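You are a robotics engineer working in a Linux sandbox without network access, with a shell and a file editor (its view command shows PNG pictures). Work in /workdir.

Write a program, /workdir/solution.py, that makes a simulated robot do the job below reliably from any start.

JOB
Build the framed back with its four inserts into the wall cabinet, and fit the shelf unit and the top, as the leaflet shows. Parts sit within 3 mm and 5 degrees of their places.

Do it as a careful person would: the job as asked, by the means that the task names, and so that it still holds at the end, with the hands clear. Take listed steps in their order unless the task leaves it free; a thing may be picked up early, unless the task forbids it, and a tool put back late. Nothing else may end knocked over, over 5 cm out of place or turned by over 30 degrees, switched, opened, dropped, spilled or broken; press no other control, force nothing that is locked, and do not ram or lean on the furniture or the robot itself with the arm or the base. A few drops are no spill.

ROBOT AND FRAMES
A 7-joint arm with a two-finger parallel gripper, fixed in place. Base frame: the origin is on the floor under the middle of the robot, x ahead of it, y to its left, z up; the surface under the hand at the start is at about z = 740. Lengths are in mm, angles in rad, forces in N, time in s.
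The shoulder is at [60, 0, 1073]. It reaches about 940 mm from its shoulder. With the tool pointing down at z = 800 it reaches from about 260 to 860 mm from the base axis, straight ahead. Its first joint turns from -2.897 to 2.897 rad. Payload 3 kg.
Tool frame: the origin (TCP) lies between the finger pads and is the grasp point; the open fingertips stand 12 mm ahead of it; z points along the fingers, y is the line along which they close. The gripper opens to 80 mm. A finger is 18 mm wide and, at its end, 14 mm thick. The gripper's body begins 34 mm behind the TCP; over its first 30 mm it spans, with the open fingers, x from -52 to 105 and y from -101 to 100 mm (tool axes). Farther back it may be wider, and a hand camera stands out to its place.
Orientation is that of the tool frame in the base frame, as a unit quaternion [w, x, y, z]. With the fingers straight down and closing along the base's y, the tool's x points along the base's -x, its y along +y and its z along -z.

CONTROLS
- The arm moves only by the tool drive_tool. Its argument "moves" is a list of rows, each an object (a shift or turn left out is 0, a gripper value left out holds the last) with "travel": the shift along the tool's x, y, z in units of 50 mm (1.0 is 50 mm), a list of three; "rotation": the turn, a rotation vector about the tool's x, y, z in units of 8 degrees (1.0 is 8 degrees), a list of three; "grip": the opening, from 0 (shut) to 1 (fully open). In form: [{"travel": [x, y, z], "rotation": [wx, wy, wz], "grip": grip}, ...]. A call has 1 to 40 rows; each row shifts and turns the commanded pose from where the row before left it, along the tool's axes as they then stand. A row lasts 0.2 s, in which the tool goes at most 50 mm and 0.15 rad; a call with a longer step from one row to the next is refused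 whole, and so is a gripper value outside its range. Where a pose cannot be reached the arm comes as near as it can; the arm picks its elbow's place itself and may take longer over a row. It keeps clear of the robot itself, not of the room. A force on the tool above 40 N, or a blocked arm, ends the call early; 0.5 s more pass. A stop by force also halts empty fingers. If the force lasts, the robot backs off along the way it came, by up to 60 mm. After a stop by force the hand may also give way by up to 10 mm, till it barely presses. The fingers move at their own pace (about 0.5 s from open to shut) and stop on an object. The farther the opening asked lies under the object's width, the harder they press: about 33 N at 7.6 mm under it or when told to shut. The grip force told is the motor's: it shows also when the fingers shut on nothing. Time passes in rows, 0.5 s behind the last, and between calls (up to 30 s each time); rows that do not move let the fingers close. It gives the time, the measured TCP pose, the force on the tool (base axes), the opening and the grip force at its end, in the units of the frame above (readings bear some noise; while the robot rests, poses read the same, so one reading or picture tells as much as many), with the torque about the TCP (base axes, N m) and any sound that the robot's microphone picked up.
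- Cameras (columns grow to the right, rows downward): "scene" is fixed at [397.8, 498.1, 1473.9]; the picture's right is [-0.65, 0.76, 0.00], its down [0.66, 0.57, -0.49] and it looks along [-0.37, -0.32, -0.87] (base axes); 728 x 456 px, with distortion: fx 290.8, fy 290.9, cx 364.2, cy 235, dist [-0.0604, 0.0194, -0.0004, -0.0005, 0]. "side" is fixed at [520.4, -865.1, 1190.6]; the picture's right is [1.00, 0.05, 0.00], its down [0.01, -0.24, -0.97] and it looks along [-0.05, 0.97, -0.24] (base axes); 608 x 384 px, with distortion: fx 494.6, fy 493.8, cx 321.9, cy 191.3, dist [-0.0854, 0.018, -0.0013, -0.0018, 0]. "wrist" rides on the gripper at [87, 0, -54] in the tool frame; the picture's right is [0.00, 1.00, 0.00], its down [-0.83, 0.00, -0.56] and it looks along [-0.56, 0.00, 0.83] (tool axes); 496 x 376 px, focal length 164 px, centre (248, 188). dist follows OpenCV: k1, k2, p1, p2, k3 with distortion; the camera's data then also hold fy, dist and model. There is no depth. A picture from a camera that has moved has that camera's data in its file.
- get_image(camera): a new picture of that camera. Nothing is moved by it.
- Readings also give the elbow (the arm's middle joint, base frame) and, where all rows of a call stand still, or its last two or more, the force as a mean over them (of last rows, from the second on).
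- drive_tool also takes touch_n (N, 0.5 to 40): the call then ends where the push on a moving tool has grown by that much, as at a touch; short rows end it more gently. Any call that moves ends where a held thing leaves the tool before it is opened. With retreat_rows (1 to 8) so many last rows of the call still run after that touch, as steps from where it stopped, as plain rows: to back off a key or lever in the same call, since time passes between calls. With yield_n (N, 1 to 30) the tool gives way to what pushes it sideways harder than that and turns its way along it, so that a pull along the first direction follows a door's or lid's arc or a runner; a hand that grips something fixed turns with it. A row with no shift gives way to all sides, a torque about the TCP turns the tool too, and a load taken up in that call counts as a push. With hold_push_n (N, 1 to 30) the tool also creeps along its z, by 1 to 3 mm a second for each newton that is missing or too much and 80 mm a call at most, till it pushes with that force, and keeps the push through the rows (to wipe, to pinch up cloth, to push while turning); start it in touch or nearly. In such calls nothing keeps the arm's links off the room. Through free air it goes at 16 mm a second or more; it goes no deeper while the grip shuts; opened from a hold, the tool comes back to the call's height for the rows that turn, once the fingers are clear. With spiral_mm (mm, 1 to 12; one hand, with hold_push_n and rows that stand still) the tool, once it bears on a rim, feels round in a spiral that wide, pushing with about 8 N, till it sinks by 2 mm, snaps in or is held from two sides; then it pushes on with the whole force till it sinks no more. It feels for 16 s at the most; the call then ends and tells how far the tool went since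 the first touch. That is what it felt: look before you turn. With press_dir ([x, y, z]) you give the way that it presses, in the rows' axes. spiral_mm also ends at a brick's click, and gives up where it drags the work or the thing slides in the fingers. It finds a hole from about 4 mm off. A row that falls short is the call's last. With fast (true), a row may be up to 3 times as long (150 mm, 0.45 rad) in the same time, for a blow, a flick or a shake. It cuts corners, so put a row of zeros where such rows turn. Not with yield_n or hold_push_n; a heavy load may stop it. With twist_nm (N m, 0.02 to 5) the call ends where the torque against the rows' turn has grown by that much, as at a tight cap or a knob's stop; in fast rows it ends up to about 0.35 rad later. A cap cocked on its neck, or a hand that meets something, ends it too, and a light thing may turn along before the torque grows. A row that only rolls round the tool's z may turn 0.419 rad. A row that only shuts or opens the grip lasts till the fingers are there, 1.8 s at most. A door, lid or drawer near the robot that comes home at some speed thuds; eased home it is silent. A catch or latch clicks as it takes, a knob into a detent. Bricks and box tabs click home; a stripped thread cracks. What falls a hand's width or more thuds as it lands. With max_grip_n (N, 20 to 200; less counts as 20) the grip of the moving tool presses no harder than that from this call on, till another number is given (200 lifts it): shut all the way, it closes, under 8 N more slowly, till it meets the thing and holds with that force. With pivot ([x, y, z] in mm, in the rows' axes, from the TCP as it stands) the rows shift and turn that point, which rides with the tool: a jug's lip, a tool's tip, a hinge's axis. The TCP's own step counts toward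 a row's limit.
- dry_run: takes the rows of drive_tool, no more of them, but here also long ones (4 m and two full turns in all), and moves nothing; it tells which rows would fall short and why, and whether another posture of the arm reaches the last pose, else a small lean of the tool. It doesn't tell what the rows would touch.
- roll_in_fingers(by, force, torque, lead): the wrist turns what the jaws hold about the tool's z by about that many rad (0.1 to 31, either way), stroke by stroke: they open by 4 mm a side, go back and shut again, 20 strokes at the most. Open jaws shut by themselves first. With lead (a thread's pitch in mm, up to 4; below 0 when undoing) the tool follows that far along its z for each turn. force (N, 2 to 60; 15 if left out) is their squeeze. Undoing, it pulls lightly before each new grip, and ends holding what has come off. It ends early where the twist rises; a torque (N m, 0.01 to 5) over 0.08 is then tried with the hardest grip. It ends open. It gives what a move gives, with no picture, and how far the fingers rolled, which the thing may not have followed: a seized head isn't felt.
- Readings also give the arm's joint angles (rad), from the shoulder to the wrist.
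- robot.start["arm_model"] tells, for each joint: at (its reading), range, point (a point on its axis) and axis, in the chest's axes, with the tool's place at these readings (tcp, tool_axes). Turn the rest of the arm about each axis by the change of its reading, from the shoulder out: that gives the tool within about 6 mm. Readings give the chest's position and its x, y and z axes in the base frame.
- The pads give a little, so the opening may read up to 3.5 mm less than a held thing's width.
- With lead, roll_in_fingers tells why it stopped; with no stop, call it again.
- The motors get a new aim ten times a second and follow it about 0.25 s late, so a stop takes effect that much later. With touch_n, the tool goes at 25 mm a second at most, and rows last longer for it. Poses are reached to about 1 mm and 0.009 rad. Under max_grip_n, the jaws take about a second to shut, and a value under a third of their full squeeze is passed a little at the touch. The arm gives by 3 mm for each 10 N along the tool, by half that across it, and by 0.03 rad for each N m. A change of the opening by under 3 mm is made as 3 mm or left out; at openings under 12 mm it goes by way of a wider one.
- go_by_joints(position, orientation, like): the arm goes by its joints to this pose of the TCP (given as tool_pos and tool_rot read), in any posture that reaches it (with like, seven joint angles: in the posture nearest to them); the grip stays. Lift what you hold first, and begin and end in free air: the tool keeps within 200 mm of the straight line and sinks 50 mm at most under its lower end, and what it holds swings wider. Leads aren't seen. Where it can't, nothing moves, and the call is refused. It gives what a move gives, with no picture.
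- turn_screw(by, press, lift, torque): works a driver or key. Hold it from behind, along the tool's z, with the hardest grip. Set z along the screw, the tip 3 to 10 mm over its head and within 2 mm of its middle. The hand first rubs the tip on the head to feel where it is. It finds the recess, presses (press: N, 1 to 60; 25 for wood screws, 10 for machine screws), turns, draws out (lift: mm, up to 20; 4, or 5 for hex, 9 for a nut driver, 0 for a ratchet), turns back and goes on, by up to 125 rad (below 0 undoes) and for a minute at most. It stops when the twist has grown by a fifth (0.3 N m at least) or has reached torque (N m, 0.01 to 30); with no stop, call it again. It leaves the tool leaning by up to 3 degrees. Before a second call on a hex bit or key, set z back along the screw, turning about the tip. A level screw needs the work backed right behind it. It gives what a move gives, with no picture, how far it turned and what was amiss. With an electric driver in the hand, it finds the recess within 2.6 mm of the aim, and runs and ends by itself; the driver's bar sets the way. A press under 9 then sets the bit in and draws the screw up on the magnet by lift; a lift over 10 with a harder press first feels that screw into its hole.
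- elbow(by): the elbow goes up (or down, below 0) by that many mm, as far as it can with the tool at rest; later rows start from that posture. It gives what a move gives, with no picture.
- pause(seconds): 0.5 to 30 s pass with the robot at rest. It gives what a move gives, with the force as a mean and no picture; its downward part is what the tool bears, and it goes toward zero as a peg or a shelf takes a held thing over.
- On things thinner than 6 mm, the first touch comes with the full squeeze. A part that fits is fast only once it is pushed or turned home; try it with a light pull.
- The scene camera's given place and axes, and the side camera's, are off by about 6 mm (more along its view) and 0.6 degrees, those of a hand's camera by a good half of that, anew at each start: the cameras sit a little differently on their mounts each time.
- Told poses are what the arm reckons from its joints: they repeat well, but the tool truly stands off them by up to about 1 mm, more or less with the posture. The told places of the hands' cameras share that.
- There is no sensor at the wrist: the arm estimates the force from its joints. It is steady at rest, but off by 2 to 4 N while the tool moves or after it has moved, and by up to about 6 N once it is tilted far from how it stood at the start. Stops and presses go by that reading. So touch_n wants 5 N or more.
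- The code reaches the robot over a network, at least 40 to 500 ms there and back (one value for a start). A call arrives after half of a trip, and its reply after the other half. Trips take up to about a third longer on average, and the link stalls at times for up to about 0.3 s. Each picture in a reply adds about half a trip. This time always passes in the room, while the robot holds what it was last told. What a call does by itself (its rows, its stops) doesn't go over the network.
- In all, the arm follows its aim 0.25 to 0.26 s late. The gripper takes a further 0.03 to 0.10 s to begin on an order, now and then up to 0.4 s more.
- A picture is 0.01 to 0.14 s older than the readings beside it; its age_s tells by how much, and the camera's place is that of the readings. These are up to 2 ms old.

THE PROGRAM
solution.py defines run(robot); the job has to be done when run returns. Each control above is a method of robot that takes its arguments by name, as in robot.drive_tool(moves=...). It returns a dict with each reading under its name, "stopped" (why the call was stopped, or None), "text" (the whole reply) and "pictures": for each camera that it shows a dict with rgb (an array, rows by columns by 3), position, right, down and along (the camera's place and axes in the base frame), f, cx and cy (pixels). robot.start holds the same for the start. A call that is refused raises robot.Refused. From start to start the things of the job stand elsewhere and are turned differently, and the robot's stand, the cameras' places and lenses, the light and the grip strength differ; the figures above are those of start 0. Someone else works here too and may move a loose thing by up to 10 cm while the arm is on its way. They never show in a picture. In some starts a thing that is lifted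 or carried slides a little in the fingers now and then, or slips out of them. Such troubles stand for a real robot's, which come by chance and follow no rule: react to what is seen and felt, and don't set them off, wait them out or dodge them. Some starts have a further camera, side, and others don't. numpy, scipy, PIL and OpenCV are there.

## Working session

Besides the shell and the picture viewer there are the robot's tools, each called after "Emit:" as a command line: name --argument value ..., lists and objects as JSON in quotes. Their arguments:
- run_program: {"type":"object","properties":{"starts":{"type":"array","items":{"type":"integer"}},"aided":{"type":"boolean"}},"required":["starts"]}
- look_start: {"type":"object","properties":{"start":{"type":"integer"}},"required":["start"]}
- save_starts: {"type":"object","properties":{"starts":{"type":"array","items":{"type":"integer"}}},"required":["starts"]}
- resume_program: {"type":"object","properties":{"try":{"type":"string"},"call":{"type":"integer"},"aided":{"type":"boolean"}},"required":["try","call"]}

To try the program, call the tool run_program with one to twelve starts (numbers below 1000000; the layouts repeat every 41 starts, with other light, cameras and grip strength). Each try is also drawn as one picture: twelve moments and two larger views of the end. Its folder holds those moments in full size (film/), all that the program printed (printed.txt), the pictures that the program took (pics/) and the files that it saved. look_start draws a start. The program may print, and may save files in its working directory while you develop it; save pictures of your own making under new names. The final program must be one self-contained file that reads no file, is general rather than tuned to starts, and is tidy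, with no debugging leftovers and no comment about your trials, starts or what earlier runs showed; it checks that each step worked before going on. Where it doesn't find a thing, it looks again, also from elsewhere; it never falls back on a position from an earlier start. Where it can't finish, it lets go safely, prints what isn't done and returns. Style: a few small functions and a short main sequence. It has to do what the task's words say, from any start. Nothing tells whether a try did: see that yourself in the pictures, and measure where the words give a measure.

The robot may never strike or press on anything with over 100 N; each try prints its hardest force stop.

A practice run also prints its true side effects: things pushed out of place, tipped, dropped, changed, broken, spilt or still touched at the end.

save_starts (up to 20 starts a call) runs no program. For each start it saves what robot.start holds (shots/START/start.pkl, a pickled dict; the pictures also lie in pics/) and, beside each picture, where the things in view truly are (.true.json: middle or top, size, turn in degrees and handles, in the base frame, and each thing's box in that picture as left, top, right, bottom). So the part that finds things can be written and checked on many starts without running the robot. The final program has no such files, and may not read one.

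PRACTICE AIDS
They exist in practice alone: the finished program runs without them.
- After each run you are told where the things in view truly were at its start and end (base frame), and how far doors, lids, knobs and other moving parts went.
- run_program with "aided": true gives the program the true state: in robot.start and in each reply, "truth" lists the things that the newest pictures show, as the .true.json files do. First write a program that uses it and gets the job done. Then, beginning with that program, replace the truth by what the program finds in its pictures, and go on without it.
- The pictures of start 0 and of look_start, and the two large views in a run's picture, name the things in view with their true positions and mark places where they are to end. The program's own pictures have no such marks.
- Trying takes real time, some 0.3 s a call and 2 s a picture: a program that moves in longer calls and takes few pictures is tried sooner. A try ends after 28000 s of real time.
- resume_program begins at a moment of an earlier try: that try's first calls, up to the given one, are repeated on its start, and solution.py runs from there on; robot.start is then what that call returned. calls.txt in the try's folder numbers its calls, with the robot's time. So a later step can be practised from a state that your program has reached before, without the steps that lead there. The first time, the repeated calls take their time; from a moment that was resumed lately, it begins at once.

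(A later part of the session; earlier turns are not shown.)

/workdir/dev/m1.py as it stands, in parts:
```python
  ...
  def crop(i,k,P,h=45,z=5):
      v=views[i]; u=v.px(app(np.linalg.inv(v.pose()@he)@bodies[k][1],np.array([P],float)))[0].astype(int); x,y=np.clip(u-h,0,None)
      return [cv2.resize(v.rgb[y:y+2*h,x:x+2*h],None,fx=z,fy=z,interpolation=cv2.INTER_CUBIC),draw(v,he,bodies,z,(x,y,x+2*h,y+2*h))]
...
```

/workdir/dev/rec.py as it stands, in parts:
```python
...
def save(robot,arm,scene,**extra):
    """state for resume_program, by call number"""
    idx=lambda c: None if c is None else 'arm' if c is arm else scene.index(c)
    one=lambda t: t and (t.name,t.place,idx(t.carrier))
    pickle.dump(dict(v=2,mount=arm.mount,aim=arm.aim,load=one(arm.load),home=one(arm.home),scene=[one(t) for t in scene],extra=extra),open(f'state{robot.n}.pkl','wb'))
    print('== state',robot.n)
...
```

Emit:
run_program --starts '[331,365,367,337,342,345,352,355,356,357,359,361]'

```text
start 331: the program ran to its end; ended at 1332 s after 749 calls; force stops 0; side effects: none; picture: runs/037_start331/film.png
truly, at the start (base frame, mm): 
truly, at the end (base frame, mm): wall cabinet carcass middle [454.0, 252.0, 847.0], turned -48.0 degrees; long rail middle [420.0, 221.0, 762.0], turned -48.0 degrees; long rail middle [420.0, 222.0, 936.0], turned -48.0 degrees; tenoned rail middle [420.0, 222.0, 849.0], turned -47.0 degrees; long stile middle [331.0, 319.0, 849.0], turned 133.0 degrees; short muntin middle [420.0, 222.0, 892.0], turned -48.0 degrees; long stile middle [509.0, 124.0, 849.0], turned -49.0 degrees; short muntin middle [420.0, 222.0, 806.0], turned -48.0 degrees; cherry insert middle [376.0, 270.0, 805.0], turned -47.0 degrees; cherry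 insert middle [464.0, 174.0, 805.0], turned 132.0 degrees; cherry insert middle [376.0, 270.0, 891.0], turned 133.0 degrees; cherry insert middle [464.0, 174.0, 891.0], turned -48.0 degrees; shelf unit middle [504.0, 207.0, 798.0], turned -48.0 degrees; cabinet top board middle [454.0, 252.0, 964.0], turned -48.0 degrees
! withdraw
! put back
! end
real 1800 s, waiting 1543 s, 749 calls

start 365: the program ran to its end; ended at 2378 s after 1204 calls; force stops 0; side effects: none; picture: runs/037_start365/film.png
truly, at the start (base frame, mm): wall cabinet carcass middle [378.0, 381.0, 847.0], turned -103.0 degrees; long rail middle [453.0, 777.0, 755.0], turned -164.0 degrees; long rail middle [462.0, 633.0, 755.0], turned -2.0 degrees; tenoned rail middle [424.0, 581.0, 754.0], turned 3.0 degrees; long stile middle [420.0, 702.0, 828.0], turned 90.0 degrees; short muntin middle [312.0, 702.0, 785.0], turned -90.0 degrees; long stile middle [474.0, 702.0, 828.0], turned -90.0 degrees; short muntin middle [366.0, 702.0, 785.0], turned -90.0 degrees; cherry insert middle [460.0, 78.0, 777.0], turned -90.0 degrees; cherry insert middle [410.0, 78.0, 777.0], turned -90.0 degrees; cherry insert middle [360.0, 78.0, 777.0], turned -90.0 degrees; cherry insert middle [310.0, 78.0, 777.0], turned -90.0 degrees; shelf unit middle [564.0, 62.0, 788.0], turned -86.0 degrees; cabinet top board middle [597.0, 338.0, 759.0], turned -92.0 degrees
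truly, at the end (base frame, mm): wall cabinet carcass middle [529.0, 211.0, 847.0], turned 107.0 degrees; long rail middle [271.0, 689.0, 755.0], turned -109.0 degrees; long rail middle [462.0, 633.0, 755.0], turned -2.0 degrees; tenoned rail middle [424.0, 589.0, 746.0], turned 2.0 degrees; long stile middle [420.0, 702.0, 828.0], turned 90.0 degrees; short muntin middle [312.0, 702.0, 785.0], turned -90.0 degrees; long stile middle [474.0, 702.0, 828.0], turned -90.0 degrees; short muntin middle [366.0, 702.0, 785.0], turned -90.0 degrees; cherry insert middle [460.0, 78.0, 777.0], turned -90.0 degrees; cherry insert middle [410.0, 78.0, 777.0], turned -90.0 degrees; cherry insert middle [360.0, 78.0, 777.0], turned -90.0 degrees; cherry insert middle [310.0, 78.0, 777.0], turned -90.0 degrees; shelf unit middle [559.0, -26.0, 788.0], turned -80.0 degrees; cabinet top board middle [722.0, 296.0, 759.0], turned -96.0 degrees; split insert middle [679.0, 71.0, 742.0], turned -93.0 degrees
again carcass [ -8.1  -26.76   1.65   0.02  -0.02 -10.69] [-0. -0.  1.]
! found again top [-1.87 10.05 -3.06  0.08  1.39  6.52] [-0.  0.  1.]
! found again middle rail [ 1.08 21.84  5.64 90.03  0.21  0.15] [ 0.  1. -0.]
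! measured middle rail [ 0.15 21.28  6.13 90.09  0.07  0.25] [ 0.  1. -0.]
! found again shelf unit [60.14  0.26 -0.5  -0.11 -0.03 -0.06] [0. 0. 1.]
! put back
Not done, as the bottom rail does not go in. Still to fit: bottom rail, stile, stile, muntin, insert, insert, middle rail, shelf unit, muntin, insert, insert, top rail, top.
! end
real 3511 s, waiting 2912 s, 1204 calls

start 367: the program ran to its end; ended at 1269 s after 825 calls; force stops 0; side effects: none; picture: runs/037_start367/film.png
truly, at the start (base frame, mm): wall cabinet carcass middle [465.0, 335.0, 847.0], turned -43.0 degrees; long rail middle [356.0, 497.0, 755.0], turned 45.0 degrees; long rail middle [298.0, 544.0, 755.0], turned 46.0 degrees; tenoned rail middle [324.0, 529.0, 754.0], turned 45.0 degrees; long stile middle [225.0, 581.0, 828.0], turned 135.0 degrees; short muntin middle [148.0, 505.0, 785.0], turned -45.0 degrees; long stile middle [263.0, 619.0, 828.0], turned -45.0 degrees; short muntin middle [187.0, 543.0, 785.0], turned -45.0 degrees; cherry insert middle [694.0, 168.0, 777.0], turned -45.0 degrees; cherry insert middle [659.0, 133.0, 777.0], turned -45.0 degrees; cherry insert middle [624.0, 98.0, 777.0], turned -45.0 degrees; cherry insert middle [588.0, 62.0, 777.0], turned -45.0 degrees; shelf unit middle [775.0, 216.0, 788.0], turned -24.0 degrees; cabinet top board middle [662.0, 499.0, 759.0], turned -125.0 degrees; scrap tray middle [741.0, 13.0, 751.0], turned -45.0 degrees
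truly, at the end (base frame, mm): wall cabinet carcass middle [467.0, 331.0, 847.0], turned -41.0 degrees; long rail middle [436.0, 297.0, 762.0], turned 139.0 degrees; long rail middle [437.0, 297.0, 936.0], turned 139.0 degrees; tenoned rail middle [436.0, 297.0, 849.0], turned -41.0 degrees; long stile middle [537.0, 211.0, 849.0], turned -43.0 degrees; short muntin middle [436.0, 297.0, 892.0], turned -40.0 degrees; long stile middle [336.0, 383.0, 849.0], turned 140.0 degrees; short muntin middle [436.0, 297.0, 806.0], turned -41.0 degrees; cherry insert middle [387.0, 339.0, 805.0], turned -41.0 degrees; cherry insert middle [486.0, 255.0, 805.0], turned 139.0 degrees; cherry insert middle [387.0, 339.0, 891.0], turned -41.0 degrees; cherry insert middle [486.0, 255.0, 891.0], turned 139.0 degrees; shelf unit middle [521.0, 292.0, 798.0], turned -41.0 degrees; cabinet top board middle [466.0, 332.0, 964.0], turned -41.0 degrees; split insert middle [849.0, 322.0, 742.0], turned -45.0 degrees
! withdraw
! put back
! end
real 1936 s, waiting 1586 s, 825 calls

start 337: the program ran to its end; ended at 1148 s after 698 calls; force stops 1, the hardest at 44 N; side effects: none; picture: runs/037_start337/film.png
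truly, at the start (base frame, mm): 
truly, at the end (base frame, mm): wall cabinet carcass middle [384.0, 360.0, 847.0], turned -38.0 degrees; long rail middle [356.0, 324.0, 762.0], turned 142.0 degrees; long rail middle [156.0, 592.0, 886.0], turned 44.0 degrees; tenoned rail middle [357.0, 324.0, 849.0], turned -38.0 degrees; long stile middle [460.0, 242.0, 849.0], turned -39.0 degrees; short muntin middle [356.0, 324.0, 892.0], turned -38.0 degrees; long stile middle [252.0, 406.0, 849.0], turned 144.0 degrees; short muntin middle [356.0, 324.0, 806.0], turned -38.0 degrees; cherry insert middle [304.0, 365.0, 805.0], turned -38.0 degrees; cherry insert middle [407.0, 283.0, 805.0], turned 142.0 degrees; cherry insert middle [306.0, 364.0, 891.0], turned 142.0 degrees; cherry insert middle [408.0, 284.0, 891.0], turned 142.0 degrees; shelf unit middle [441.0, 323.0, 798.0], turned -38.0 degrees; cabinet top board middle [508.0, 490.0, 759.0], turned -46.0 degrees
.06 123.81] [-0.    1.   -0.05]
! measured top rail [-6.91  6.75  6.55 90.23 -0.33 -0.54] [-0.  1. -0.]
! dropped top rail at [155.18 581.22 834.85] home [154.89 581.31 745.05]
! found again top rail [-21.61   0.36  -1.08  -0.2  180.    -0.03] [-0.  1.  0.]
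! measured top rail [ -21.59   -0.2    -0.69    0.13 -179.99   -0.25] [0. 1. 0.]
! stood up top rail 3
Not done, as the arm was stopped: the force on the tool passed its limit at 44 N (the readings are from after the stop); the commanded pose is now the measured one. Still to fit: top rail, top.
! end
real 1478 s, waiting 1156 s, 698 calls

start 342: the program ran to its end; ended at 964 s after 600 calls; force stops 0; side effects: none; picture: runs/037_start342/film.png
truly, at the start (base frame, mm): wall cabinet carcass middle [375.0, 443.0, 847.0], turned 110.0 degrees; long rail middle [252.0, 633.0, 755.0], turned 44.0 degrees; long rail middle [205.0, 701.0, 755.0], turned 49.0 degrees; tenoned rail middle [192.0, 628.0, 754.0], turned -135.0 degrees; long stile middle [154.0, 723.0, 828.0], turned 135.0 degrees; short muntin middle [78.0, 646.0, 785.0], turned -45.0 degrees; long stile middle [192.0, 761.0, 828.0], turned -45.0 degrees; short muntin middle [116.0, 684.0, 785.0], turned -45.0 degrees; cherry insert middle [624.0, 310.0, 777.0], turned -45.0 degrees; cherry insert middle [588.0, 274.0, 777.0], turned -45.0 degrees; cherry insert middle [553.0, 239.0, 777.0], turned -45.0 degrees; cherry insert middle [518.0, 204.0, 777.0], turned -45.0 degrees; shelf unit middle [750.0, 328.0, 788.0], turned 47.0 degrees; cabinet top board middle [539.0, 568.0, 759.0], turned -45.0 degrees
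truly, at the end (base frame, mm): wall cabinet carcass middle [374.0, 445.0, 847.0], turned 111.0 degrees; long rail middle [417.0, 461.0, 762.0], turned -69.0 degrees; long rail middle [417.0, 461.0, 936.0], turned 111.0 degrees; tenoned rail middle [416.0, 461.0, 849.0], turned -69.0 degrees; long stile middle [464.0, 338.0, 849.0], turned -68.0 degrees; short muntin middle [417.0, 461.0, 892.0], turned -69.0 degrees; long stile middle [370.0, 585.0, 849.0], turned 109.0 degrees; short muntin middle [417.0, 461.0, 806.0], turned -69.0 degrees; cherry insert middle [393.0, 522.0, 805.0], turned 111.0 degrees; cherry insert middle [440.0, 400.0, 805.0], turned -69.0 degrees; cherry insert middle [394.0, 522.0, 891.0], turned -69.0 degrees; cherry insert middle [440.0, 400.0, 891.0], turned 111.0 degrees; shelf unit middle [344.0, 506.0, 798.0], turned 111.0 degrees; cabinet top board middle [374.0, 445.0, 964.0], turned 111.0 degrees; split insert middle [778.0, 464.0, 742.0], turned -45.0 degrees
! end
real 1395 s, waiting 1077 s, 600 calls

start 345: the program ran to its end; ended at 903 s after 587 calls; force stops 0; side effects: none; picture: runs/037_start345/film.png
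truly, at the start (base frame, mm): 
truly, at the end (base frame, mm): wall cabinet carcass middle [456.0, 313.0, 847.0], turned -29.0 degrees; long rail middle [433.0, 274.0, 762.0], turned 151.0 degrees; long rail middle [433.0, 273.0, 936.0], turned -29.0 degrees; tenoned rail middle [433.0, 274.0, 849.0], turned -29.0 degrees; long stile middle [318.0, 338.0, 849.0], turned 152.0 degrees; short muntin middle [433.0, 274.0, 892.0], turned -29.0 degrees; long stile middle [549.0, 209.0, 849.0], turned -31.0 degrees; short muntin middle [433.0, 274.0, 806.0], turned -29.0 degrees; cherry insert middle [376.0, 306.0, 805.0], turned -29.0 degrees; cherry insert middle [490.0, 242.0, 805.0], turned 151.0 degrees; cherry insert middle [376.0, 306.0, 891.0], turned -29.0 degrees; cherry insert middle [490.0, 242.0, 891.0], turned -29.0 degrees; shelf unit middle [517.0, 286.0, 798.0], turned -29.0 degrees; cabinet top board middle [456.0, 313.0, 964.0], turned -29.0 degrees
! end
real 1332 s, waiting 1022 s, 587 calls

start 352: the program ran to its end; ended at 954 s after 629 calls; force stops 0; side effects: none; picture: runs/037_start352/film.png
truly, at the start (base frame, mm): 
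truly, at the end (base frame, mm): wall cabinet carcass middle [301.0, 429.0, 847.0], turned 131.0 degrees; long rail middle [336.0, 460.0, 762.0], turned -49.0 degrees; long rail middle [336.0, 460.0, 936.0], turned 131.0 degrees; tenoned rail middle [336.0, 460.0, 849.0], turned 131.0 degrees; long stile middle [249.0, 559.0, 849.0], turned 131.0 degrees; short muntin middle [336.0, 459.0, 892.0], turned -49.0 degrees; long stile middle [423.0, 360.0, 849.0], turned -49.0 degrees; short muntin middle [336.0, 460.0, 806.0], turned 131.0 degrees; cherry insert middle [293.0, 509.0, 805.0], turned 131.0 degrees; cherry insert middle [379.0, 410.0, 805.0], turned 131.0 degrees; cherry insert middle [379.0, 410.0, 891.0], turned 131.0 degrees; cherry insert middle [294.0, 509.0, 891.0], turned -49.0 degrees; shelf unit middle [253.0, 476.0, 798.0], turned 131.0 degrees; cabinet top board middle [300.0, 429.0, 964.0], turned 131.0 degrees
! found again top [ -0.13 -69.44   0.52  -0.03  -0.13  -0.24] [-0.  0.  1.]
! end
real 1350 s, waiting 1020 s, 629 calls

start 355: the program ran to its end; ended at 289 s after 148 calls; force stops 0; side effects: none; picture: runs/037_start355/film.png
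truly, at the start (base frame, mm): 
truly, at the end (base frame, mm): wall cabinet carcass middle [472.0, 465.0, 847.0], turned -46.0 degrees; long rail middle [440.0, 432.0, 762.0], turned -46.0 degrees; long rail middle [309.0, 702.0, 755.0], turned 48.0 degrees; tenoned rail middle [233.0, 849.0, 754.0], turned -128.0 degrees; long stile middle [532.0, 338.0, 849.0], turned -46.0 degrees; short muntin middle [148.0, 646.0, 785.0], turned -45.0 degrees; long stile middle [343.0, 769.0, 771.0], turned -112.0 degrees; short muntin middle [187.0, 684.0, 785.0], turned -45.0 degrees; cherry insert middle [694.0, 310.0, 777.0], turned -45.0 degrees; cherry insert middle [659.0, 274.0, 777.0], turned -45.0 degrees; cherry insert middle [624.0, 239.0, 777.0], turned -45.0 degrees; cherry insert middle [588.0, 204.0, 777.0], turned -45.0 degrees; shelf unit middle [783.0, 364.0, 788.0], turned -54.0 degrees; cabinet top board middle [607.0, 583.0, 759.0], turned -40.0 degrees
! dropped stile at [263.84 760.7  858.64] home [263.45 760.82 829.14]
! found again stile [-19.    28.09  -1.66 -65.34  35.73 -61.43] [ 0.11 -0.93  0.34]
! measured stile [121.67  98.6   51.47  91.28 -64.09 -37.9 ] [ 0.11  0.94 -0.31]
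Not done, as the hand cannot get at the stile. Still to fit: stile, muntin, insert, insert, middle rail, shelf unit, muntin, insert, insert, top rail, top.
! end
real 487 s, waiting 243 s, 148 calls

start 356: the program ran to its end; ended at 969 s after 640 calls; force stops 0; side effects: none; picture: runs/037_start356/film.png
truly, at the start (base frame, mm): wall cabinet carcass middle [408.0, 393.0, 847.0], turned -47.0 degrees; long rail middle [288.0, 583.0, 755.0], turned 42.0 degrees; long rail middle [211.0, 635.0, 755.0], turned 49.0 degrees; tenoned rail middle [248.0, 603.0, 754.0], turned 44.0 degrees; long stile middle [154.0, 652.0, 828.0], turned 135.0 degrees; short muntin middle [78.0, 576.0, 785.0], turned -45.0 degrees; long stile middle [192.0, 690.0, 828.0], turned -45.0 degrees; short muntin middle [116.0, 614.0, 785.0], turned -45.0 degrees; cherry insert middle [624.0, 239.0, 777.0], turned -45.0 degrees; cherry insert middle [588.0, 204.0, 777.0], turned -45.0 degrees; cherry insert middle [553.0, 168.0, 777.0], turned -45.0 degrees; cherry insert middle [518.0, 133.0, 777.0], turned -45.0 degrees; shelf unit middle [700.0, 292.0, 788.0], turned -47.0 degrees; cabinet top board middle [630.0, 538.0, 759.0], turned -143.0 degrees
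truly, at the end (base frame, mm): wall cabinet carcass middle [409.0, 393.0, 847.0], turned -46.0 degrees; long rail middle [376.0, 361.0, 762.0], turned 133.0 degrees; long rail middle [375.0, 361.0, 936.0], turned -47.0 degrees; tenoned rail middle [376.0, 361.0, 849.0], turned 133.0 degrees; long stile middle [285.0, 457.0, 849.0], turned 134.0 degrees; short muntin middle [375.0, 361.0, 892.0], turned -46.0 degrees; long stile middle [466.0, 265.0, 849.0], turned -49.0 degrees; short muntin middle [376.0, 361.0, 806.0], turned -46.0 degrees; cherry insert middle [331.0, 408.0, 805.0], turned -46.0 degrees; cherry insert middle [420.0, 314.0, 805.0], turned 134.0 degrees; cherry insert middle [330.0, 409.0, 891.0], turned -47.0 degrees; cherry insert middle [420.0, 314.0, 891.0], turned 134.0 degrees; shelf unit middle [459.0, 348.0, 798.0], turned -46.0 degrees; cabinet top board middle [409.0, 393.0, 964.0], turned -46.0 degrees
! end
real 1456 s, waiting 1112 s, 640 calls

start 357: the program ran to its end; ended at 1154 s after 584 calls; force stops 0; side effects: none; picture: runs/037_start357/film.png
truly, at the start (base frame, mm): 
truly, at the end (base frame, mm): 
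! withdraw
! dropped insert at [ 549.34  245.18 1152.78] home [658.69 204.16 778.38]
! found again insert [ 92.88 -22.13  37.23  18.26   1.84   5.43] [-0.01  0.31  0.95]
! measured insert [ 93.15 -22.39  36.11  15.27   1.01   5.24] [0.01 0.26 0.97]
Not done, as the hand cannot get at the insert. Still to fit: insert, top rail, top.
! end
real 1508 s, waiting 1150 s, 584 calls

start 359: the program ran to its end; ended at 916 s after 551 calls; force stops 0; side effects: none; picture: runs/037_start359/film.png
truly, at the start (base frame, mm): wall cabinet carcass middle [384.0, 394.0, 847.0], turned -41.0 degrees; long rail middle [294.0, 584.0, 755.0], turned 41.0 degrees; long rail middle [206.0, 638.0, 755.0], turned 49.0 degrees; tenoned rail middle [234.0, 593.0, 754.0], turned 49.0 degrees; long stile middle [154.0, 652.0, 828.0], turned 135.0 degrees; short muntin middle [78.0, 576.0, 785.0], turned -45.0 degrees; long stile middle [192.0, 690.0, 828.0], turned -45.0 degrees; short muntin middle [116.0, 614.0, 785.0], turned -45.0 degrees; cherry insert middle [624.0, 239.0, 777.0], turned -45.0 degrees; cherry insert middle [588.0, 204.0, 777.0], turned -45.0 degrees; cherry insert middle [553.0, 168.0, 777.0], turned -45.0 degrees; cherry insert middle [518.0, 133.0, 777.0], turned -45.0 degrees; shelf unit middle [695.0, 303.0, 788.0], turned 98.0 degrees; cabinet top board middle [528.0, 513.0, 759.0], turned -45.0 degrees; scrap tray middle [670.0, 83.0, 751.0], turned -45.0 degrees
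truly, at the end (base frame, mm): wall cabinet carcass middle [384.0, 394.0, 847.0], turned -41.0 degrees; long rail middle [354.0, 360.0, 762.0], turned -41.0 degrees; long rail middle [206.0, 638.0, 755.0], turned 49.0 degrees; tenoned rail middle [355.0, 360.0, 849.0], turned -41.0 degrees; long stile middle [254.0, 446.0, 849.0], turned 142.0 degrees; short muntin middle [354.0, 360.0, 892.0], turned -41.0 degrees; long stile middle [454.0, 273.0, 849.0], turned -42.0 degrees; short muntin middle [355.0, 360.0, 806.0], turned -42.0 degrees; cherry insert middle [404.0, 317.0, 805.0], turned -41.0 degrees; cherry insert middle [305.0, 403.0, 891.0], turned -41.0 degrees; cherry insert middle [305.0, 402.0, 805.0], turned -41.0 degrees; cherry insert middle [306.0, 345.0, 750.0], turned 139.0 degrees; shelf unit middle [439.0, 355.0, 798.0], turned -41.0 degrees; cabinet top board middle [528.0, 513.0, 759.0], turned -45.0 degrees
! dropped insert at [ 455.57  255.04 1038.53] home [517.42 133.18 776.52]
! found again insert [170.97  73.47  37.03  89.62   0.65   1.12] [0. 1. 0.]
! measured insert [170.15  73.29  35.83  76.8    0.49   1.  ] [-0.    0.98  0.22]
Not done, as the hand cannot get at the insert. Still to fit: insert, top rail, top.
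! end
real 1298 s, waiting 960 s, 551 calls

start 361: the program ran to its end; ended at 1486 s after 786 calls; force stops 0; side effects: none; picture: runs/037_start361/film.png
truly, at the start (base frame, mm): 
truly, at the end (base frame, mm): wall cabinet carcass middle [407.0, 353.0, 847.0], turned 110.0 degrees; long rail middle [451.0, 369.0, 762.0], turned 110.0 degrees; long rail middle [450.0, 368.0, 936.0], turned 110.0 degrees; tenoned rail middle [451.0, 369.0, 849.0], turned -70.0 degrees; long stile middle [495.0, 244.0, 849.0], turned -70.0 degrees; short muntin middle [450.0, 369.0, 892.0], turned -70.0 degrees; long stile middle [406.0, 493.0, 849.0], turned 108.0 degrees; short muntin middle [451.0, 369.0, 806.0], turned 109.0 degrees; cherry insert middle [428.0, 431.0, 805.0], turned -70.0 degrees; cherry insert middle [473.0, 307.0, 805.0], turned 110.0 degrees; cherry insert middle [428.0, 430.0, 891.0], turned -70.0 degrees; cherry insert middle [472.0, 308.0, 891.0], turned 110.0 degrees; shelf unit middle [378.0, 414.0, 798.0], turned 110.0 degrees; cabinet top board middle [408.0, 352.0, 964.0], turned 110.0 degrees
11.4  112.21] [-0.06  1.    0.02]
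! measured insert [ 49.4   18.71  17.75  20.88 110.84 112.45] [-0.07  1.    0.03]
! dropped insert at [632.62  88.37 843.63] home [633.59  87.98 761.14]
! stood up insert 2
! found again insert [ 0.96 -7.61 -0.02  0.04  0.05  7.27] [-0.99  0.13  0.  ]
! measured insert [ 0.76 -7.41 -0.02  0.04  0.2   7.57] [-0.99  0.13 -0.  ]
! stood up insert 0
! found again insert [   0.5    -0.16   -1.04    0.81   10.96 -179.49] [-0.01 -0.12  0.99]
! measured insert [ -0.09   0.23  -0.61   0.15 -11.52 179.62] [ 0.   -0.13  0.99]
! end
real 1796 s, waiting 1453 s, 786 calls
```

```bash
cd /workdir; cat dev/show.sh dev/brief.sh; for s in 337 355 357 359 361; do echo "== $s"; grep -n "^!\|^STEP\|Not done" runs/037_start$s/log.txt | cut -c1-190 | tail -32; done
```

```text
#!/bin/sh
cat /workdir/runs/$1/log.txt | grep -v '#.*w=[0-9.]* $' | grep -v '#.*picture' | sed 's/p=\[[^]]*\]//; s/ T=\[[^]]*\]//; s/  */ /g; s/the force on the tool changed.*/touch/'
#!/bin/sh
# one line per step
for r in "$@"; do echo "== $r"; awk '
/^STEP/ {if(l)print l; l=$2" "$3}
/^   hold/ {match($0,/[0-9.]+ \[/); l=l" c"substr($0,RSTART,RLENGTH-2)}
/^   shift/ {l=l" SHIFT "$2}
/RETRY/ {l=l" R"h}
/^   end/ {h=$NF}
/STOP/ {split($0,a,"["); split(a[3],b," "); if(b[3]+0>1.3) l=l" s"int(b[3])}
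/^   slip/ {if($NF+0>=0.08) {x=$0; gsub(/ +/," ",x); l=l x}}
/^   travel/ {if($2<22) l=l" T"$2}
/^   seen/ {l=l" | "$2}
/^!|^Not done|Traceback|REFUSED/ {x=$0; gsub(/  +/," ",x); l=l" "x}
END {print l}' /workdir/runs/$r/log.txt; done
== 337
45:STEP 0 bottom rail
113:STEP 1 stile
172:STEP 2 stile
231:STEP 3 muntin
282:STEP 4 insert
361:STEP 5 insert
456:STEP 6 middle rail
530:STEP 7 shelf unit
580:STEP 8 muntin
631:STEP 9 insert
700:STEP 10 insert
766:STEP 11 top rail
791:! dropped top rail at [164.85 586.98 925.7 ] home [159.32 565.74 753.92]
804:! found again top rail [ -7.45 -23.16   8.05   0.48 130.06 123.81] [-0.    1.   -0.05]
824:! measured top rail [-6.91  6.75  6.55 90.23 -0.33 -0.54] [-0.  1. -0.]
845:! dropped top rail at [155.18 581.22 834.85] home [154.89 581.31 745.05]
858:! found again top rail [-21.61   0.36  -1.08  -0.2  180.    -0.03] [-0.  1.  0.]
880:! measured top rail [ -21.59   -0.2    -0.69    0.13 -179.99   -0.25] [0. 1. 0.]
928:! stood up top rail 3
997:Not done, as the arm was stopped: the force on the tool passed its limit at 44 N (the readings are from after the stop); the commanded pose is now the measured one. Still to fit: top rai
999:! end
== 355
35:STEP 0 bottom rail
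105:STEP 1 stile
120:! dropped stile at [263.84 760.7  858.64] home [263.45 760.82 829.14]
156:! found again stile [-19.    28.09  -1.66 -65.34  35.73 -61.43] [ 0.11 -0.93  0.34]
180:! measured stile [121.67  98.6   51.47  91.28 -64.09 -37.9 ] [ 0.11  0.94 -0.31]
238:STEP 2 stile
250:Not done, as the hand cannot get at the stile. Still to fit: stile, muntin, insert, insert, middle rail, shelf unit, muntin, insert, insert, top rail, top.
252:! end
== 357
38:STEP 0 bottom rail
107:STEP 1 stile
166:STEP 2 stile
245:STEP 3 muntin
297:STEP 4 insert
409:! withdraw
473:STEP 5 insert
553:STEP 6 middle rail
623:STEP 7 shelf unit
676:STEP 8 muntin
727:STEP 9 insert
747:! dropped insert at [ 549.34  245.18 1152.78] home [658.69 204.16 778.38]
769:! found again insert [ 92.88 -22.13  37.23  18.26   1.84   5.43] [-0.01  0.31  0.95]
793:! measured insert [ 93.15 -22.39  36.11  15.27   1.01   5.24] [0.01 0.26 0.97]
861:STEP 10 insert
873:Not done, as the hand cannot get at the insert. Still to fit: insert, top rail, top.
875:! end
== 359
37:STEP 0 bottom rail
150:STEP 1 stile
209:STEP 2 stile
269:STEP 3 muntin
320:STEP 4 insert
400:STEP 5 insert
421:! dropped insert at [ 455.57  255.04 1038.53] home [517.42 133.18 776.52]
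457:! found again insert [170.97  73.47  37.03  89.62   0.65   1.12] [0. 1. 0.]
501:! measured insert [170.15  73.29  35.83  76.8    0.49   1.  ] [-0.    0.98  0.22]
584:STEP 6 middle rail
657:STEP 7 shelf unit
704:STEP 8 muntin
755:STEP 9 insert
821:STEP 10 insert
833:Not done, as the hand cannot get at the insert. Still to fit: insert, top rail, top.
835:! end
== 361
39:STEP 0 bottom rail
108:STEP 1 stile
168:STEP 2 stile
248:STEP 3 muntin
299:STEP 4 insert
378:STEP 5 insert
457:STEP 6 middle rail
529:STEP 7 shelf unit
575:STEP 8 muntin
626:STEP 9 insert
693:STEP 10 insert
711:! dropped insert at [566.48 139.59 907.33] home [552.99  97.79 776.87]
729:! found again insert [ 49.31  18.91  18.47  21.37 111.4  112.21] [-0.06  1.    0.02]
744:! measured insert [ 49.4   18.71  17.75  20.88 110.84 112.45] [-0.07  1.    0.03]
760:! dropped insert at [632.62  88.37 843.63] home [633.59  87.98 761.14]
812:! stood up insert 2
835:! found again insert [ 0.96 -7.61 -0.02  0.04  0.05  7.27] [-0.99  0.13  0.  ]
861:! measured insert [ 0.76 -7.41 -0.02  0.04  0.2   7.57] [-0.99  0.13 -0.  ]
901:! stood up insert 0
928:! found again insert [   0.5    -0.16   -1.04    0.81   10.96 -179.49] [-0.01 -0.12  0.99]
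956:! measured insert [ -0.09   0.23  -0.61   0.15 -11.52 179.62] [ 0.   -0.13  0.99]
1023:STEP 11 top rail
1094:STEP 12 top
1146:! end
```

View /workdir/runs/037_start359/film.png

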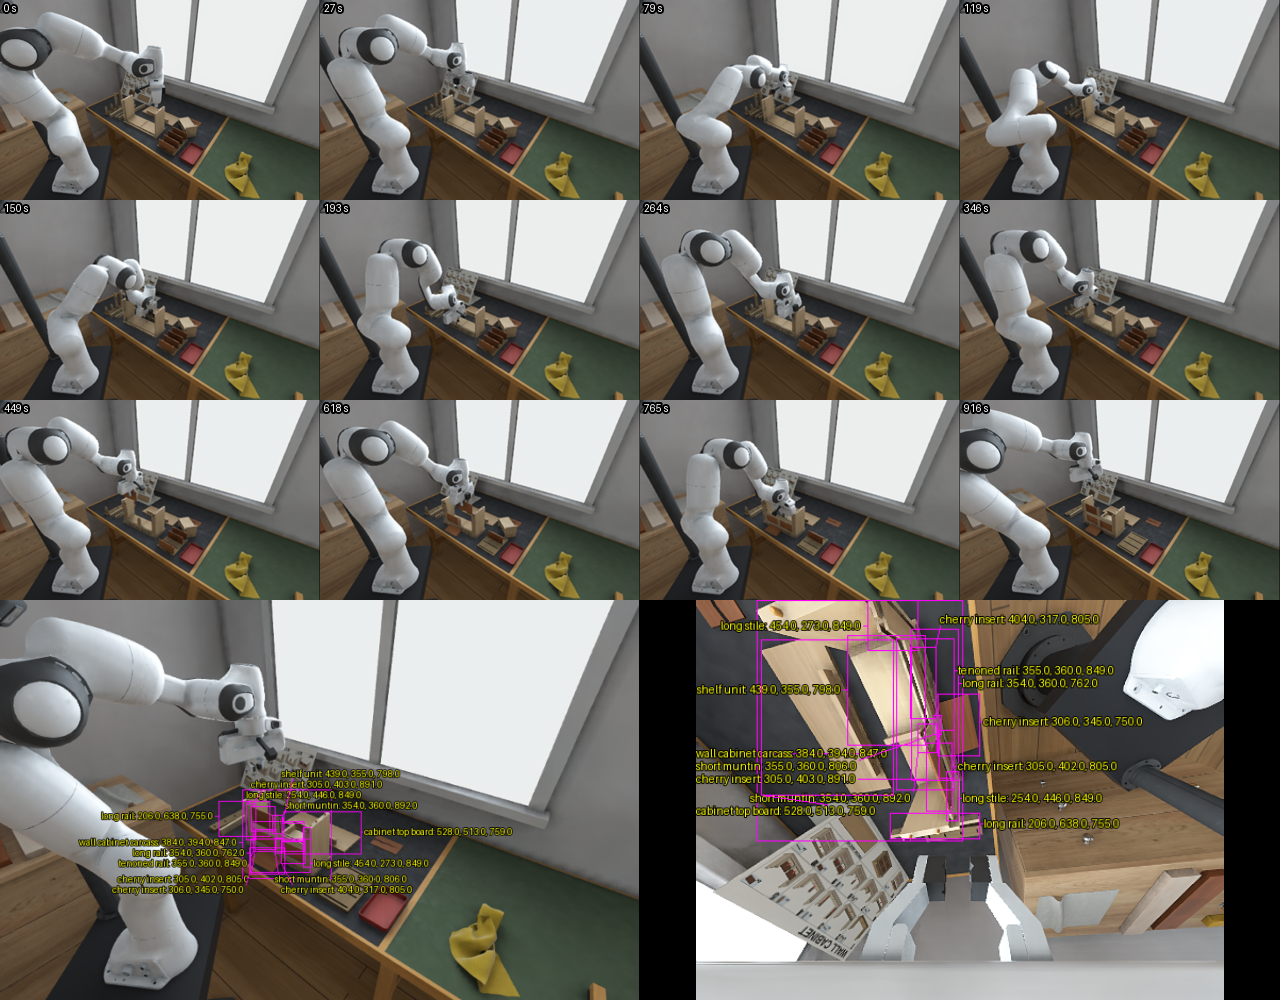

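```bash
cd /workdir; dev/show.sh 037_start355 | sed -n '/^STEP 1/,$p' | grep -v "^    " | cut -c1-170 | head -60; echo; dev/show.sh 037_start337 | sed -n '/^STEP 11/,$p' | grep -v "^    " | cut -c1-190 | head -90; cat dev/t92.py
```

```text
STEP 1 stile
 hold stile 9.7 [ 12. 0. -156. 0. 0. 0.] [0. 0. 0. 0. 0. 0.]
 travel 40 2 [0, 0]
 watch [('top rail', 0.92)]
 far fit 0.78 [ 0.49 0.07 0.29 0.06 0.03 -0.04]
 near fit 0.86 [-0.13 0.07 0.29 0.04 0.05 0.03]
 gripped 11.5 [ 0.19 -0.31 -0.55 0.12 0.05 -0.08]
 #86 drive t=154.2 F=[-0.2, 1.0, -1.4] w=0.0 stopped in row 4: the held thing left the tool; the commande
! dropped stile at [263.84 760.7 858.64] home [263.45 760.82 829.14]
 travel 40 2 [0, 0]
 travel 40 2 [0, 0]
 travel 40 2 [0, 0]
 watch [('carcass', 0.67), ('top', 0.81), ('middle rail', 0.95), ('top rail', 0.85)]
 stile 4 0.64 1.43 [353. 767. 774.] [ 0.14 0.98 -0.13]
 stile 4 0.64 0.6 [353. 767. 773.] [-0.18 -0.98 -0.05]
 stile 3 0.62 0.58 [349. 776. 759.] [ 0.74 -0.66 -0.1 ]
 stile 3 0.62 0.08 [350. 772. 767.] [-0.65 0.76 -0.11]
 stile 4 0.61 0.07 [357. 770. 768.] [-0.17 0.99 0.03]
 stile 4 0.61 0.57 [355. 768. 770.] [ 0.14 -0.98 0.12]
 stile 4 0.6 0.6 [350. 775. 760.] [ 0. 1. -0.]
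 stile 4 0.6 0.1 [352. 775. 760.] [-0. -1. -0.]
 stile 2 0.6 0.06 [343. 768. 774.] [-0.59 0.76 -0.27]
 stile 2 0.6 0.56 [342. 768. 774.] [ 0.69 -0.68 -0.24]
 stile 2 0.6 1.2 [342. 772. 781.] [-0.95 -0.27 0.18]
 stile 2 0.6 0.56 [342. 767. 775.] [0.92 0.35 0.16]
 stile 4 0.6 0.06 [343. 768. 774.] [-0.57 0.78 -0.27]
 stile 4 0.6 1.35 [341. 766. 778.] [ 0.58 -0.78 -0.21]
 stile 2 0.59 0.05 [342. 767. 776.] [-0.69 0.68 -0.26]
 stile 2 0.59 0.55 [342. 767. 775.] [ 0.87 -0.35 -0.35]
 stile 4 0.59 1.4 [354. 766. 775.] [ 0.12 0.95 -0.28]
 stile 4 0.59 0.91 [343. 767. 774.] [ 0.4 -0.85 -0.35]
 stile 5 0.59 1.47 [343. 769. 772.] [ 0.11 -0.93 0.34]
 stile 5 0.59 0.84 [343. 769. 772.] [-0.11 0.94 0.33]
 stile 4 0.58 0.58 [350. 783. 746.] [0. 1. 0.]
 stile 4 0.58 0.08 [351. 783. 746.] [-0. -1. -0.]
 stile 4 0.58 0.04 [363. 771. 764.] [-0.13 0.99 0.07]
 stile 4 0.58 0.54 [362. 770. 766.] [ 0.12 -0.99 0.09]
! found again stile [-19. 28.09 -1.66 -65.34 35.73 -61.43] [ 0.11 -0.93 0.34]
 travel 40 2 [0, 0]
 stile 4 0.65 0.11 [344. 769. 772.] [-0.58 0.75 -0.32]
 stile 4 0.65 0.61 [343. 769. 773.] [ 0.58 -0.74 -0.33]
 stile 4 0.65 0.11 [343. 769. 773.] [-0.58 0.74 -0.32]
 stile 4 0.65 0.61 [343. 769. 773.] [ 0.59 -0.74 -0.33]
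 stile 4 0.64 0.1 [344. 770. 771.] [-0.56 0.77 -0.31]
 stile 4 0.64 0.1 [345. 770. 770.] [ 0.51 -0.81 -0.3 ]
 stile 4 0.64 0.1 [344. 769. 772.] [-0.59 0.75 -0.3 ]
 stile 4 0.64 0.6 [348. 771. 768.] [ 0.56 -0.8 -0.22]
 stile 4 0.64 0.1 [344. 769. 772.] [-0.59 0.75 -0.3 ]
 stile 4 0.64 0.6 [348. 771. 767.] [ 0.55 -0.81 -0.2 ]
 stile 4 0.64 0.1 [344. 770. 771.] [-0.59 0.75 -0.3 ]
 stile 4 0.64 0.6 [345. 770. 771.] [ 0.59 -0.75 -0.3 ]
 stile 4 0.63 1.51 [344. 769. 771.] [ 0.11 0.94 -0.31]
 stile 4 0.63 0.09 [347. 772. 765.] [ 0.45 -0.87 -0.22]
 stile 4 0.62 1.48 [346. 771. 769.] [ 0.12 0.96 -0.27]
 stile 4 0.62 0.08 [347. 773. 764.] [ 0.39 -0.91 -0.16]
 stile 2 0.62 0.08 [344. 770. 771.] [-0.62 -0.75 0.2 ]
 stile 2 0.62 0.58 [344. 771. 769.] [0.92 0.33 0.21]
 stile 2 0.62 0.08 [344. 769. 772.] [-0.61 -0.73 0.31]
 stile 2 0.62 0.58 [344. 769. 771.] [0.89 0.33 0.3 ]
! measured stile [121.67 98.6 51.47 91.28 -64.09 -37.9 ] [ 0.11 0.94 -0.31]

STEP 11 top rail
 hold top rail 3.0 [-25. 0. -25. 0. 0. 0.] [0. 0. 0. 0. 0. 0.]
 travel 40 3 [0, 20]
 travel 40 3 [20, 0]
 watch [('carcass', 0.63), ('top rail', 0.97)]
 far fit 0.97 [-0.11 -0.52 0.51 -0.03 0.01 0.13]
 near fit 0.97 [-0.06 -0.17 -0.08 -0. -0.04 0.01]
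 gripped 11.8 [-0.18 -0.07 -0.33 0.05 0.05 0.14]
 travel 40 3 [0, 0]
 #534 go_by t=875.4 F=[0.3, 1.0, 0.0] w=0.0 the held thing left the tool; the commanded pose is now the 
! dropped top rail at [164.85 586.98 925.7 ] home [159.32 565.74 753.92]
 travel 40 2 [0, 0]
 travel 40 2 [0, 0]
 travel 40 2 [0, 0]
 watch [('carcass', 0.69), ('top', 0.84)]
 top rail 4 0.76 1.67 [155. 581. 746.] [-0. 1. -0.05]
! found again top rail [ -7.45 -23.16 8.05 0.48 130.06 123.81] [-0. 1. -0.05]
 travel 34 2 [0, 80]
 travel 33 3 [80, 80]
 travel 29 2 [80, 0]
 travel 40 2 [0, 0]
 top rail 5 0.64 1.03 [155. 581. 745.] [-0. -1. -0.]
 top rail 5 0.64 1.52 [155. 581. 745.] [-0. 1. -0.]
! measured top rail [-6.91 6.75 6.55 90.23 -0.33 -0.54] [-0. 1. -0.]
 hold top rail 9.2 [ 81. 11.34 -15. -39.46 -102.8 102.8 ] [0. 0. 0. 0. 0. 0.]
 travel 34 2 [0, 40]
 travel 40 2 [40, 0]
 watch [('carcass', 0.68), ('top rail', 0.98)]
 far fit 0.93 [ 0. -0.17 -0.03 -0.03 -0.03 -0.1 ]
 near fit 0.98 [ 0.12 -0.04 0.14 -0.03 0.01 -0.03]
 gripped 29.8 [ 0.17 -0.37 -0.12 0.09 0.11 0.03]
 #577 drive t=956.7 F=[-0.6, 0.1, 0.4] w=0.0 stopped in row 2: the held thing left the tool; the commande
! dropped top rail at [155.18 581.22 834.85] home [154.89 581.31 745.05]
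 travel 40 2 [0, 0]
 travel 40 2 [0, 0]
 travel 40 2 [0, 0]
 watch [('carcass', 0.72), ('top', 0.83)]
 top rail 4 0.77 1.75 [184. 570. 746.] [-0. 1. 0.]
! found again top rail [-21.61 0.36 -1.08 -0.2 180. -0.03] [-0. 1. 0.]
 travel 40 2 [0, 40]
 travel 40 2 [40, 40]
 travel 40 3 [40, 0]
 travel 40 2 [0, 0]
 top rail 4 0.7 1.58 [184. 570. 745.] [0. 1. 0.]
 top rail 4 0.7 1.05 [184. 570. 745.] [ 0. -1. -0.01]
 top rail 4 0.69 1.58 [184. 570. 745.] [0. 1. 0.]
 top rail 4 0.69 1.05 [184. 570. 745.] [ 0. -1. -0.01]
! measured top rail [ -21.59 -0.2 -0.69 0.13 -179.99 -0.25] [0. 1. 0.]
 hold top rail 5.0 [ -0. 11.34 -15. 85.58 32.85 32.85] [0. 0. 0. 0. 0. 0.]
 travel 40 3 [0, 40]
 travel 33 3 [40, 100]
 watch [('carcass', 0.69), ('top rail', 0.97)]
 far fit 0.93 [ 0.38 0.63 0.12 0. -0.1 -0.06]
 near fit 0.98 [ 0.07 -0.2 -0.15 0. 0.03 0.02]
 gripped 29.4 [-0.57 0.03 0.04 0.09 0. -0.14]
 travel 31 2 [100, 40]
 fit top rail 0.73 [-0.48 0.69 -1.11 -0.13 -0.08 0.07] 0.82 [-1.01 1.14 -3.56 0.24 0.2 0.14]
 fit top rail 0.80 [-0.22 0.17 -0.11 -0.03 -0.06 0.04] 0.83 [-0.79 0.74 0.23 -0.31 -0.34 0.07]
 at [ 0. 0. 18. 0. 0. 0.] [ 0.17 0.22 18.05 0.22 0.08 -0.15] 
 at [ 0. 0. 15. 0. 0. 0.] [-0.23 0.32 15.25 0.22 0.08 -0.15] 
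 at [ 0. 0. -3. 0. 0. 0.] [-0.04 -0.23 -1.48 0.24 0.3 0.03] 
 fit top rail 0.88 [-0.08 0.17 0.08 -0.22 -0.17 0.06] 0.90 [-0.77 0.88 0.95 -0.66 -0.6 0.14]
 end [-0. -0.1 -1.5 -0.01 0. 0.07] left -1.5
! stood up top rail 3
 shift top rail -1.2 [-128. 0. -15. 0. 90. 0.] [0. 0. 0. 0. 0. 0.] [ 0. 0. -35. -0. 0. 0.] 0.5
 travel 40 3 [40, 0]
 travel 30 2 [0, 0]
 watch [('carcass', 0.74), ('top', 0.91)]
 far fit 0.93 [-1. 2.34 -0.26 0.49 0.01 -0.08]
 near fit 0.93 [-0.15 -0.05 0.24 0.16 -0.02 -0.1 ]
 gripped 12.2 [-0.16 -0.59 -0.26 0.12 -0.14 0.23]
 hold top rail -0.8 [-128. 0. -22. 0. 42. 0.] [0. 0. 0. 0. 0. 0.]
 travel 40 3 [0, 0]
 travel 27 2 [0, 0]
 watch []
 far fit 0.90 [ 0.23 0.66 -0.17 -0.1 0.03 -0.15]
 near fit 0.95 [ 0.04 0.19 0.17 0.07 0.08 -0.08]
 gripped 12.2 [-0.55 -0.15 -0.22 0.14 -0.24 0.05]
 travel 30 2 [0, 0]
 #678 go_by t=1125.9 F=[-1.5, 1.1, 1.6] w=12.2 the force on the tool passed its limit at 44 N (the readings
 travel 40 2 [0, 0]
 fit top rail 0.56 [ 0. -0.13 -0.04 0.01 -0.02 0.2 ] 0.97 [ 0. -0.45 -2.07 0.02 -3.95 -0.12]
 fit top rail 0.97 [-0. -0.06 -0.01 0. -0.01 -0.06] 0.97 [-0. -0.05 0.4 0. -0.35 -0.05]
 at [ 0. 0. 18. 0. 0. 0.] [ 0.51 -0.13 18.1 -0.25 -0.07 0.06] 
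 at [ 0. 0. 15. 0. 0. 0.] [ 0.21 0.27 15. -0.25 -0.07 0.06] 
 at [ 0. 0. -3. 0. 0. 0.] [-0.5 -0.17 -2.8 -0.21 -0.05 0.16] 
 fit top rail 0.97 [ 0. -0. -0.01 0. -0.01 -0.02] 0.97 [ 0. -0. 0.06 0. -0.18 -0.02]
 end [-0.13 -0.5 -2.7 -0.31 -0.14 0.13] left -2.7
Not done, as the arm was stopped: the force on the tool passed its limit at 44 N (the readings are from after the stop); the commanded pose is now the measured one. Still to fit: top rail, t
== state 698
from dv import *
run=sys.argv[1]; step=int(sys.argv[2]); which=eval(sys.argv[3]); cols=int(sys.argv[4]); sc_=float(sys.argv[5])
a,sc=state(run); vs=views_of(run,a.mount,True); ids=step_pics(run,step); print(len(ids),ids)
ids=[ids[k] for k in which if k<len(ids)]
sheet([vs[i].image.astype('u1')[:330] for i in ids],ids,cols,scale=sc_)
```

```bash
cd /workdir; python3 - <<'E'
from PIL import Image
ims=[Image.open(f'runs/037_start{s}/film.png').crop((0,600,1280,1000)) for s in (355,357,337)]
o=Image.new('RGB',(1280,1200))
for i,m in enumerate(ims): o.paste(m,(0,400*i))
o.save('tmp/a.png')
E
```

```text
(no output)
```

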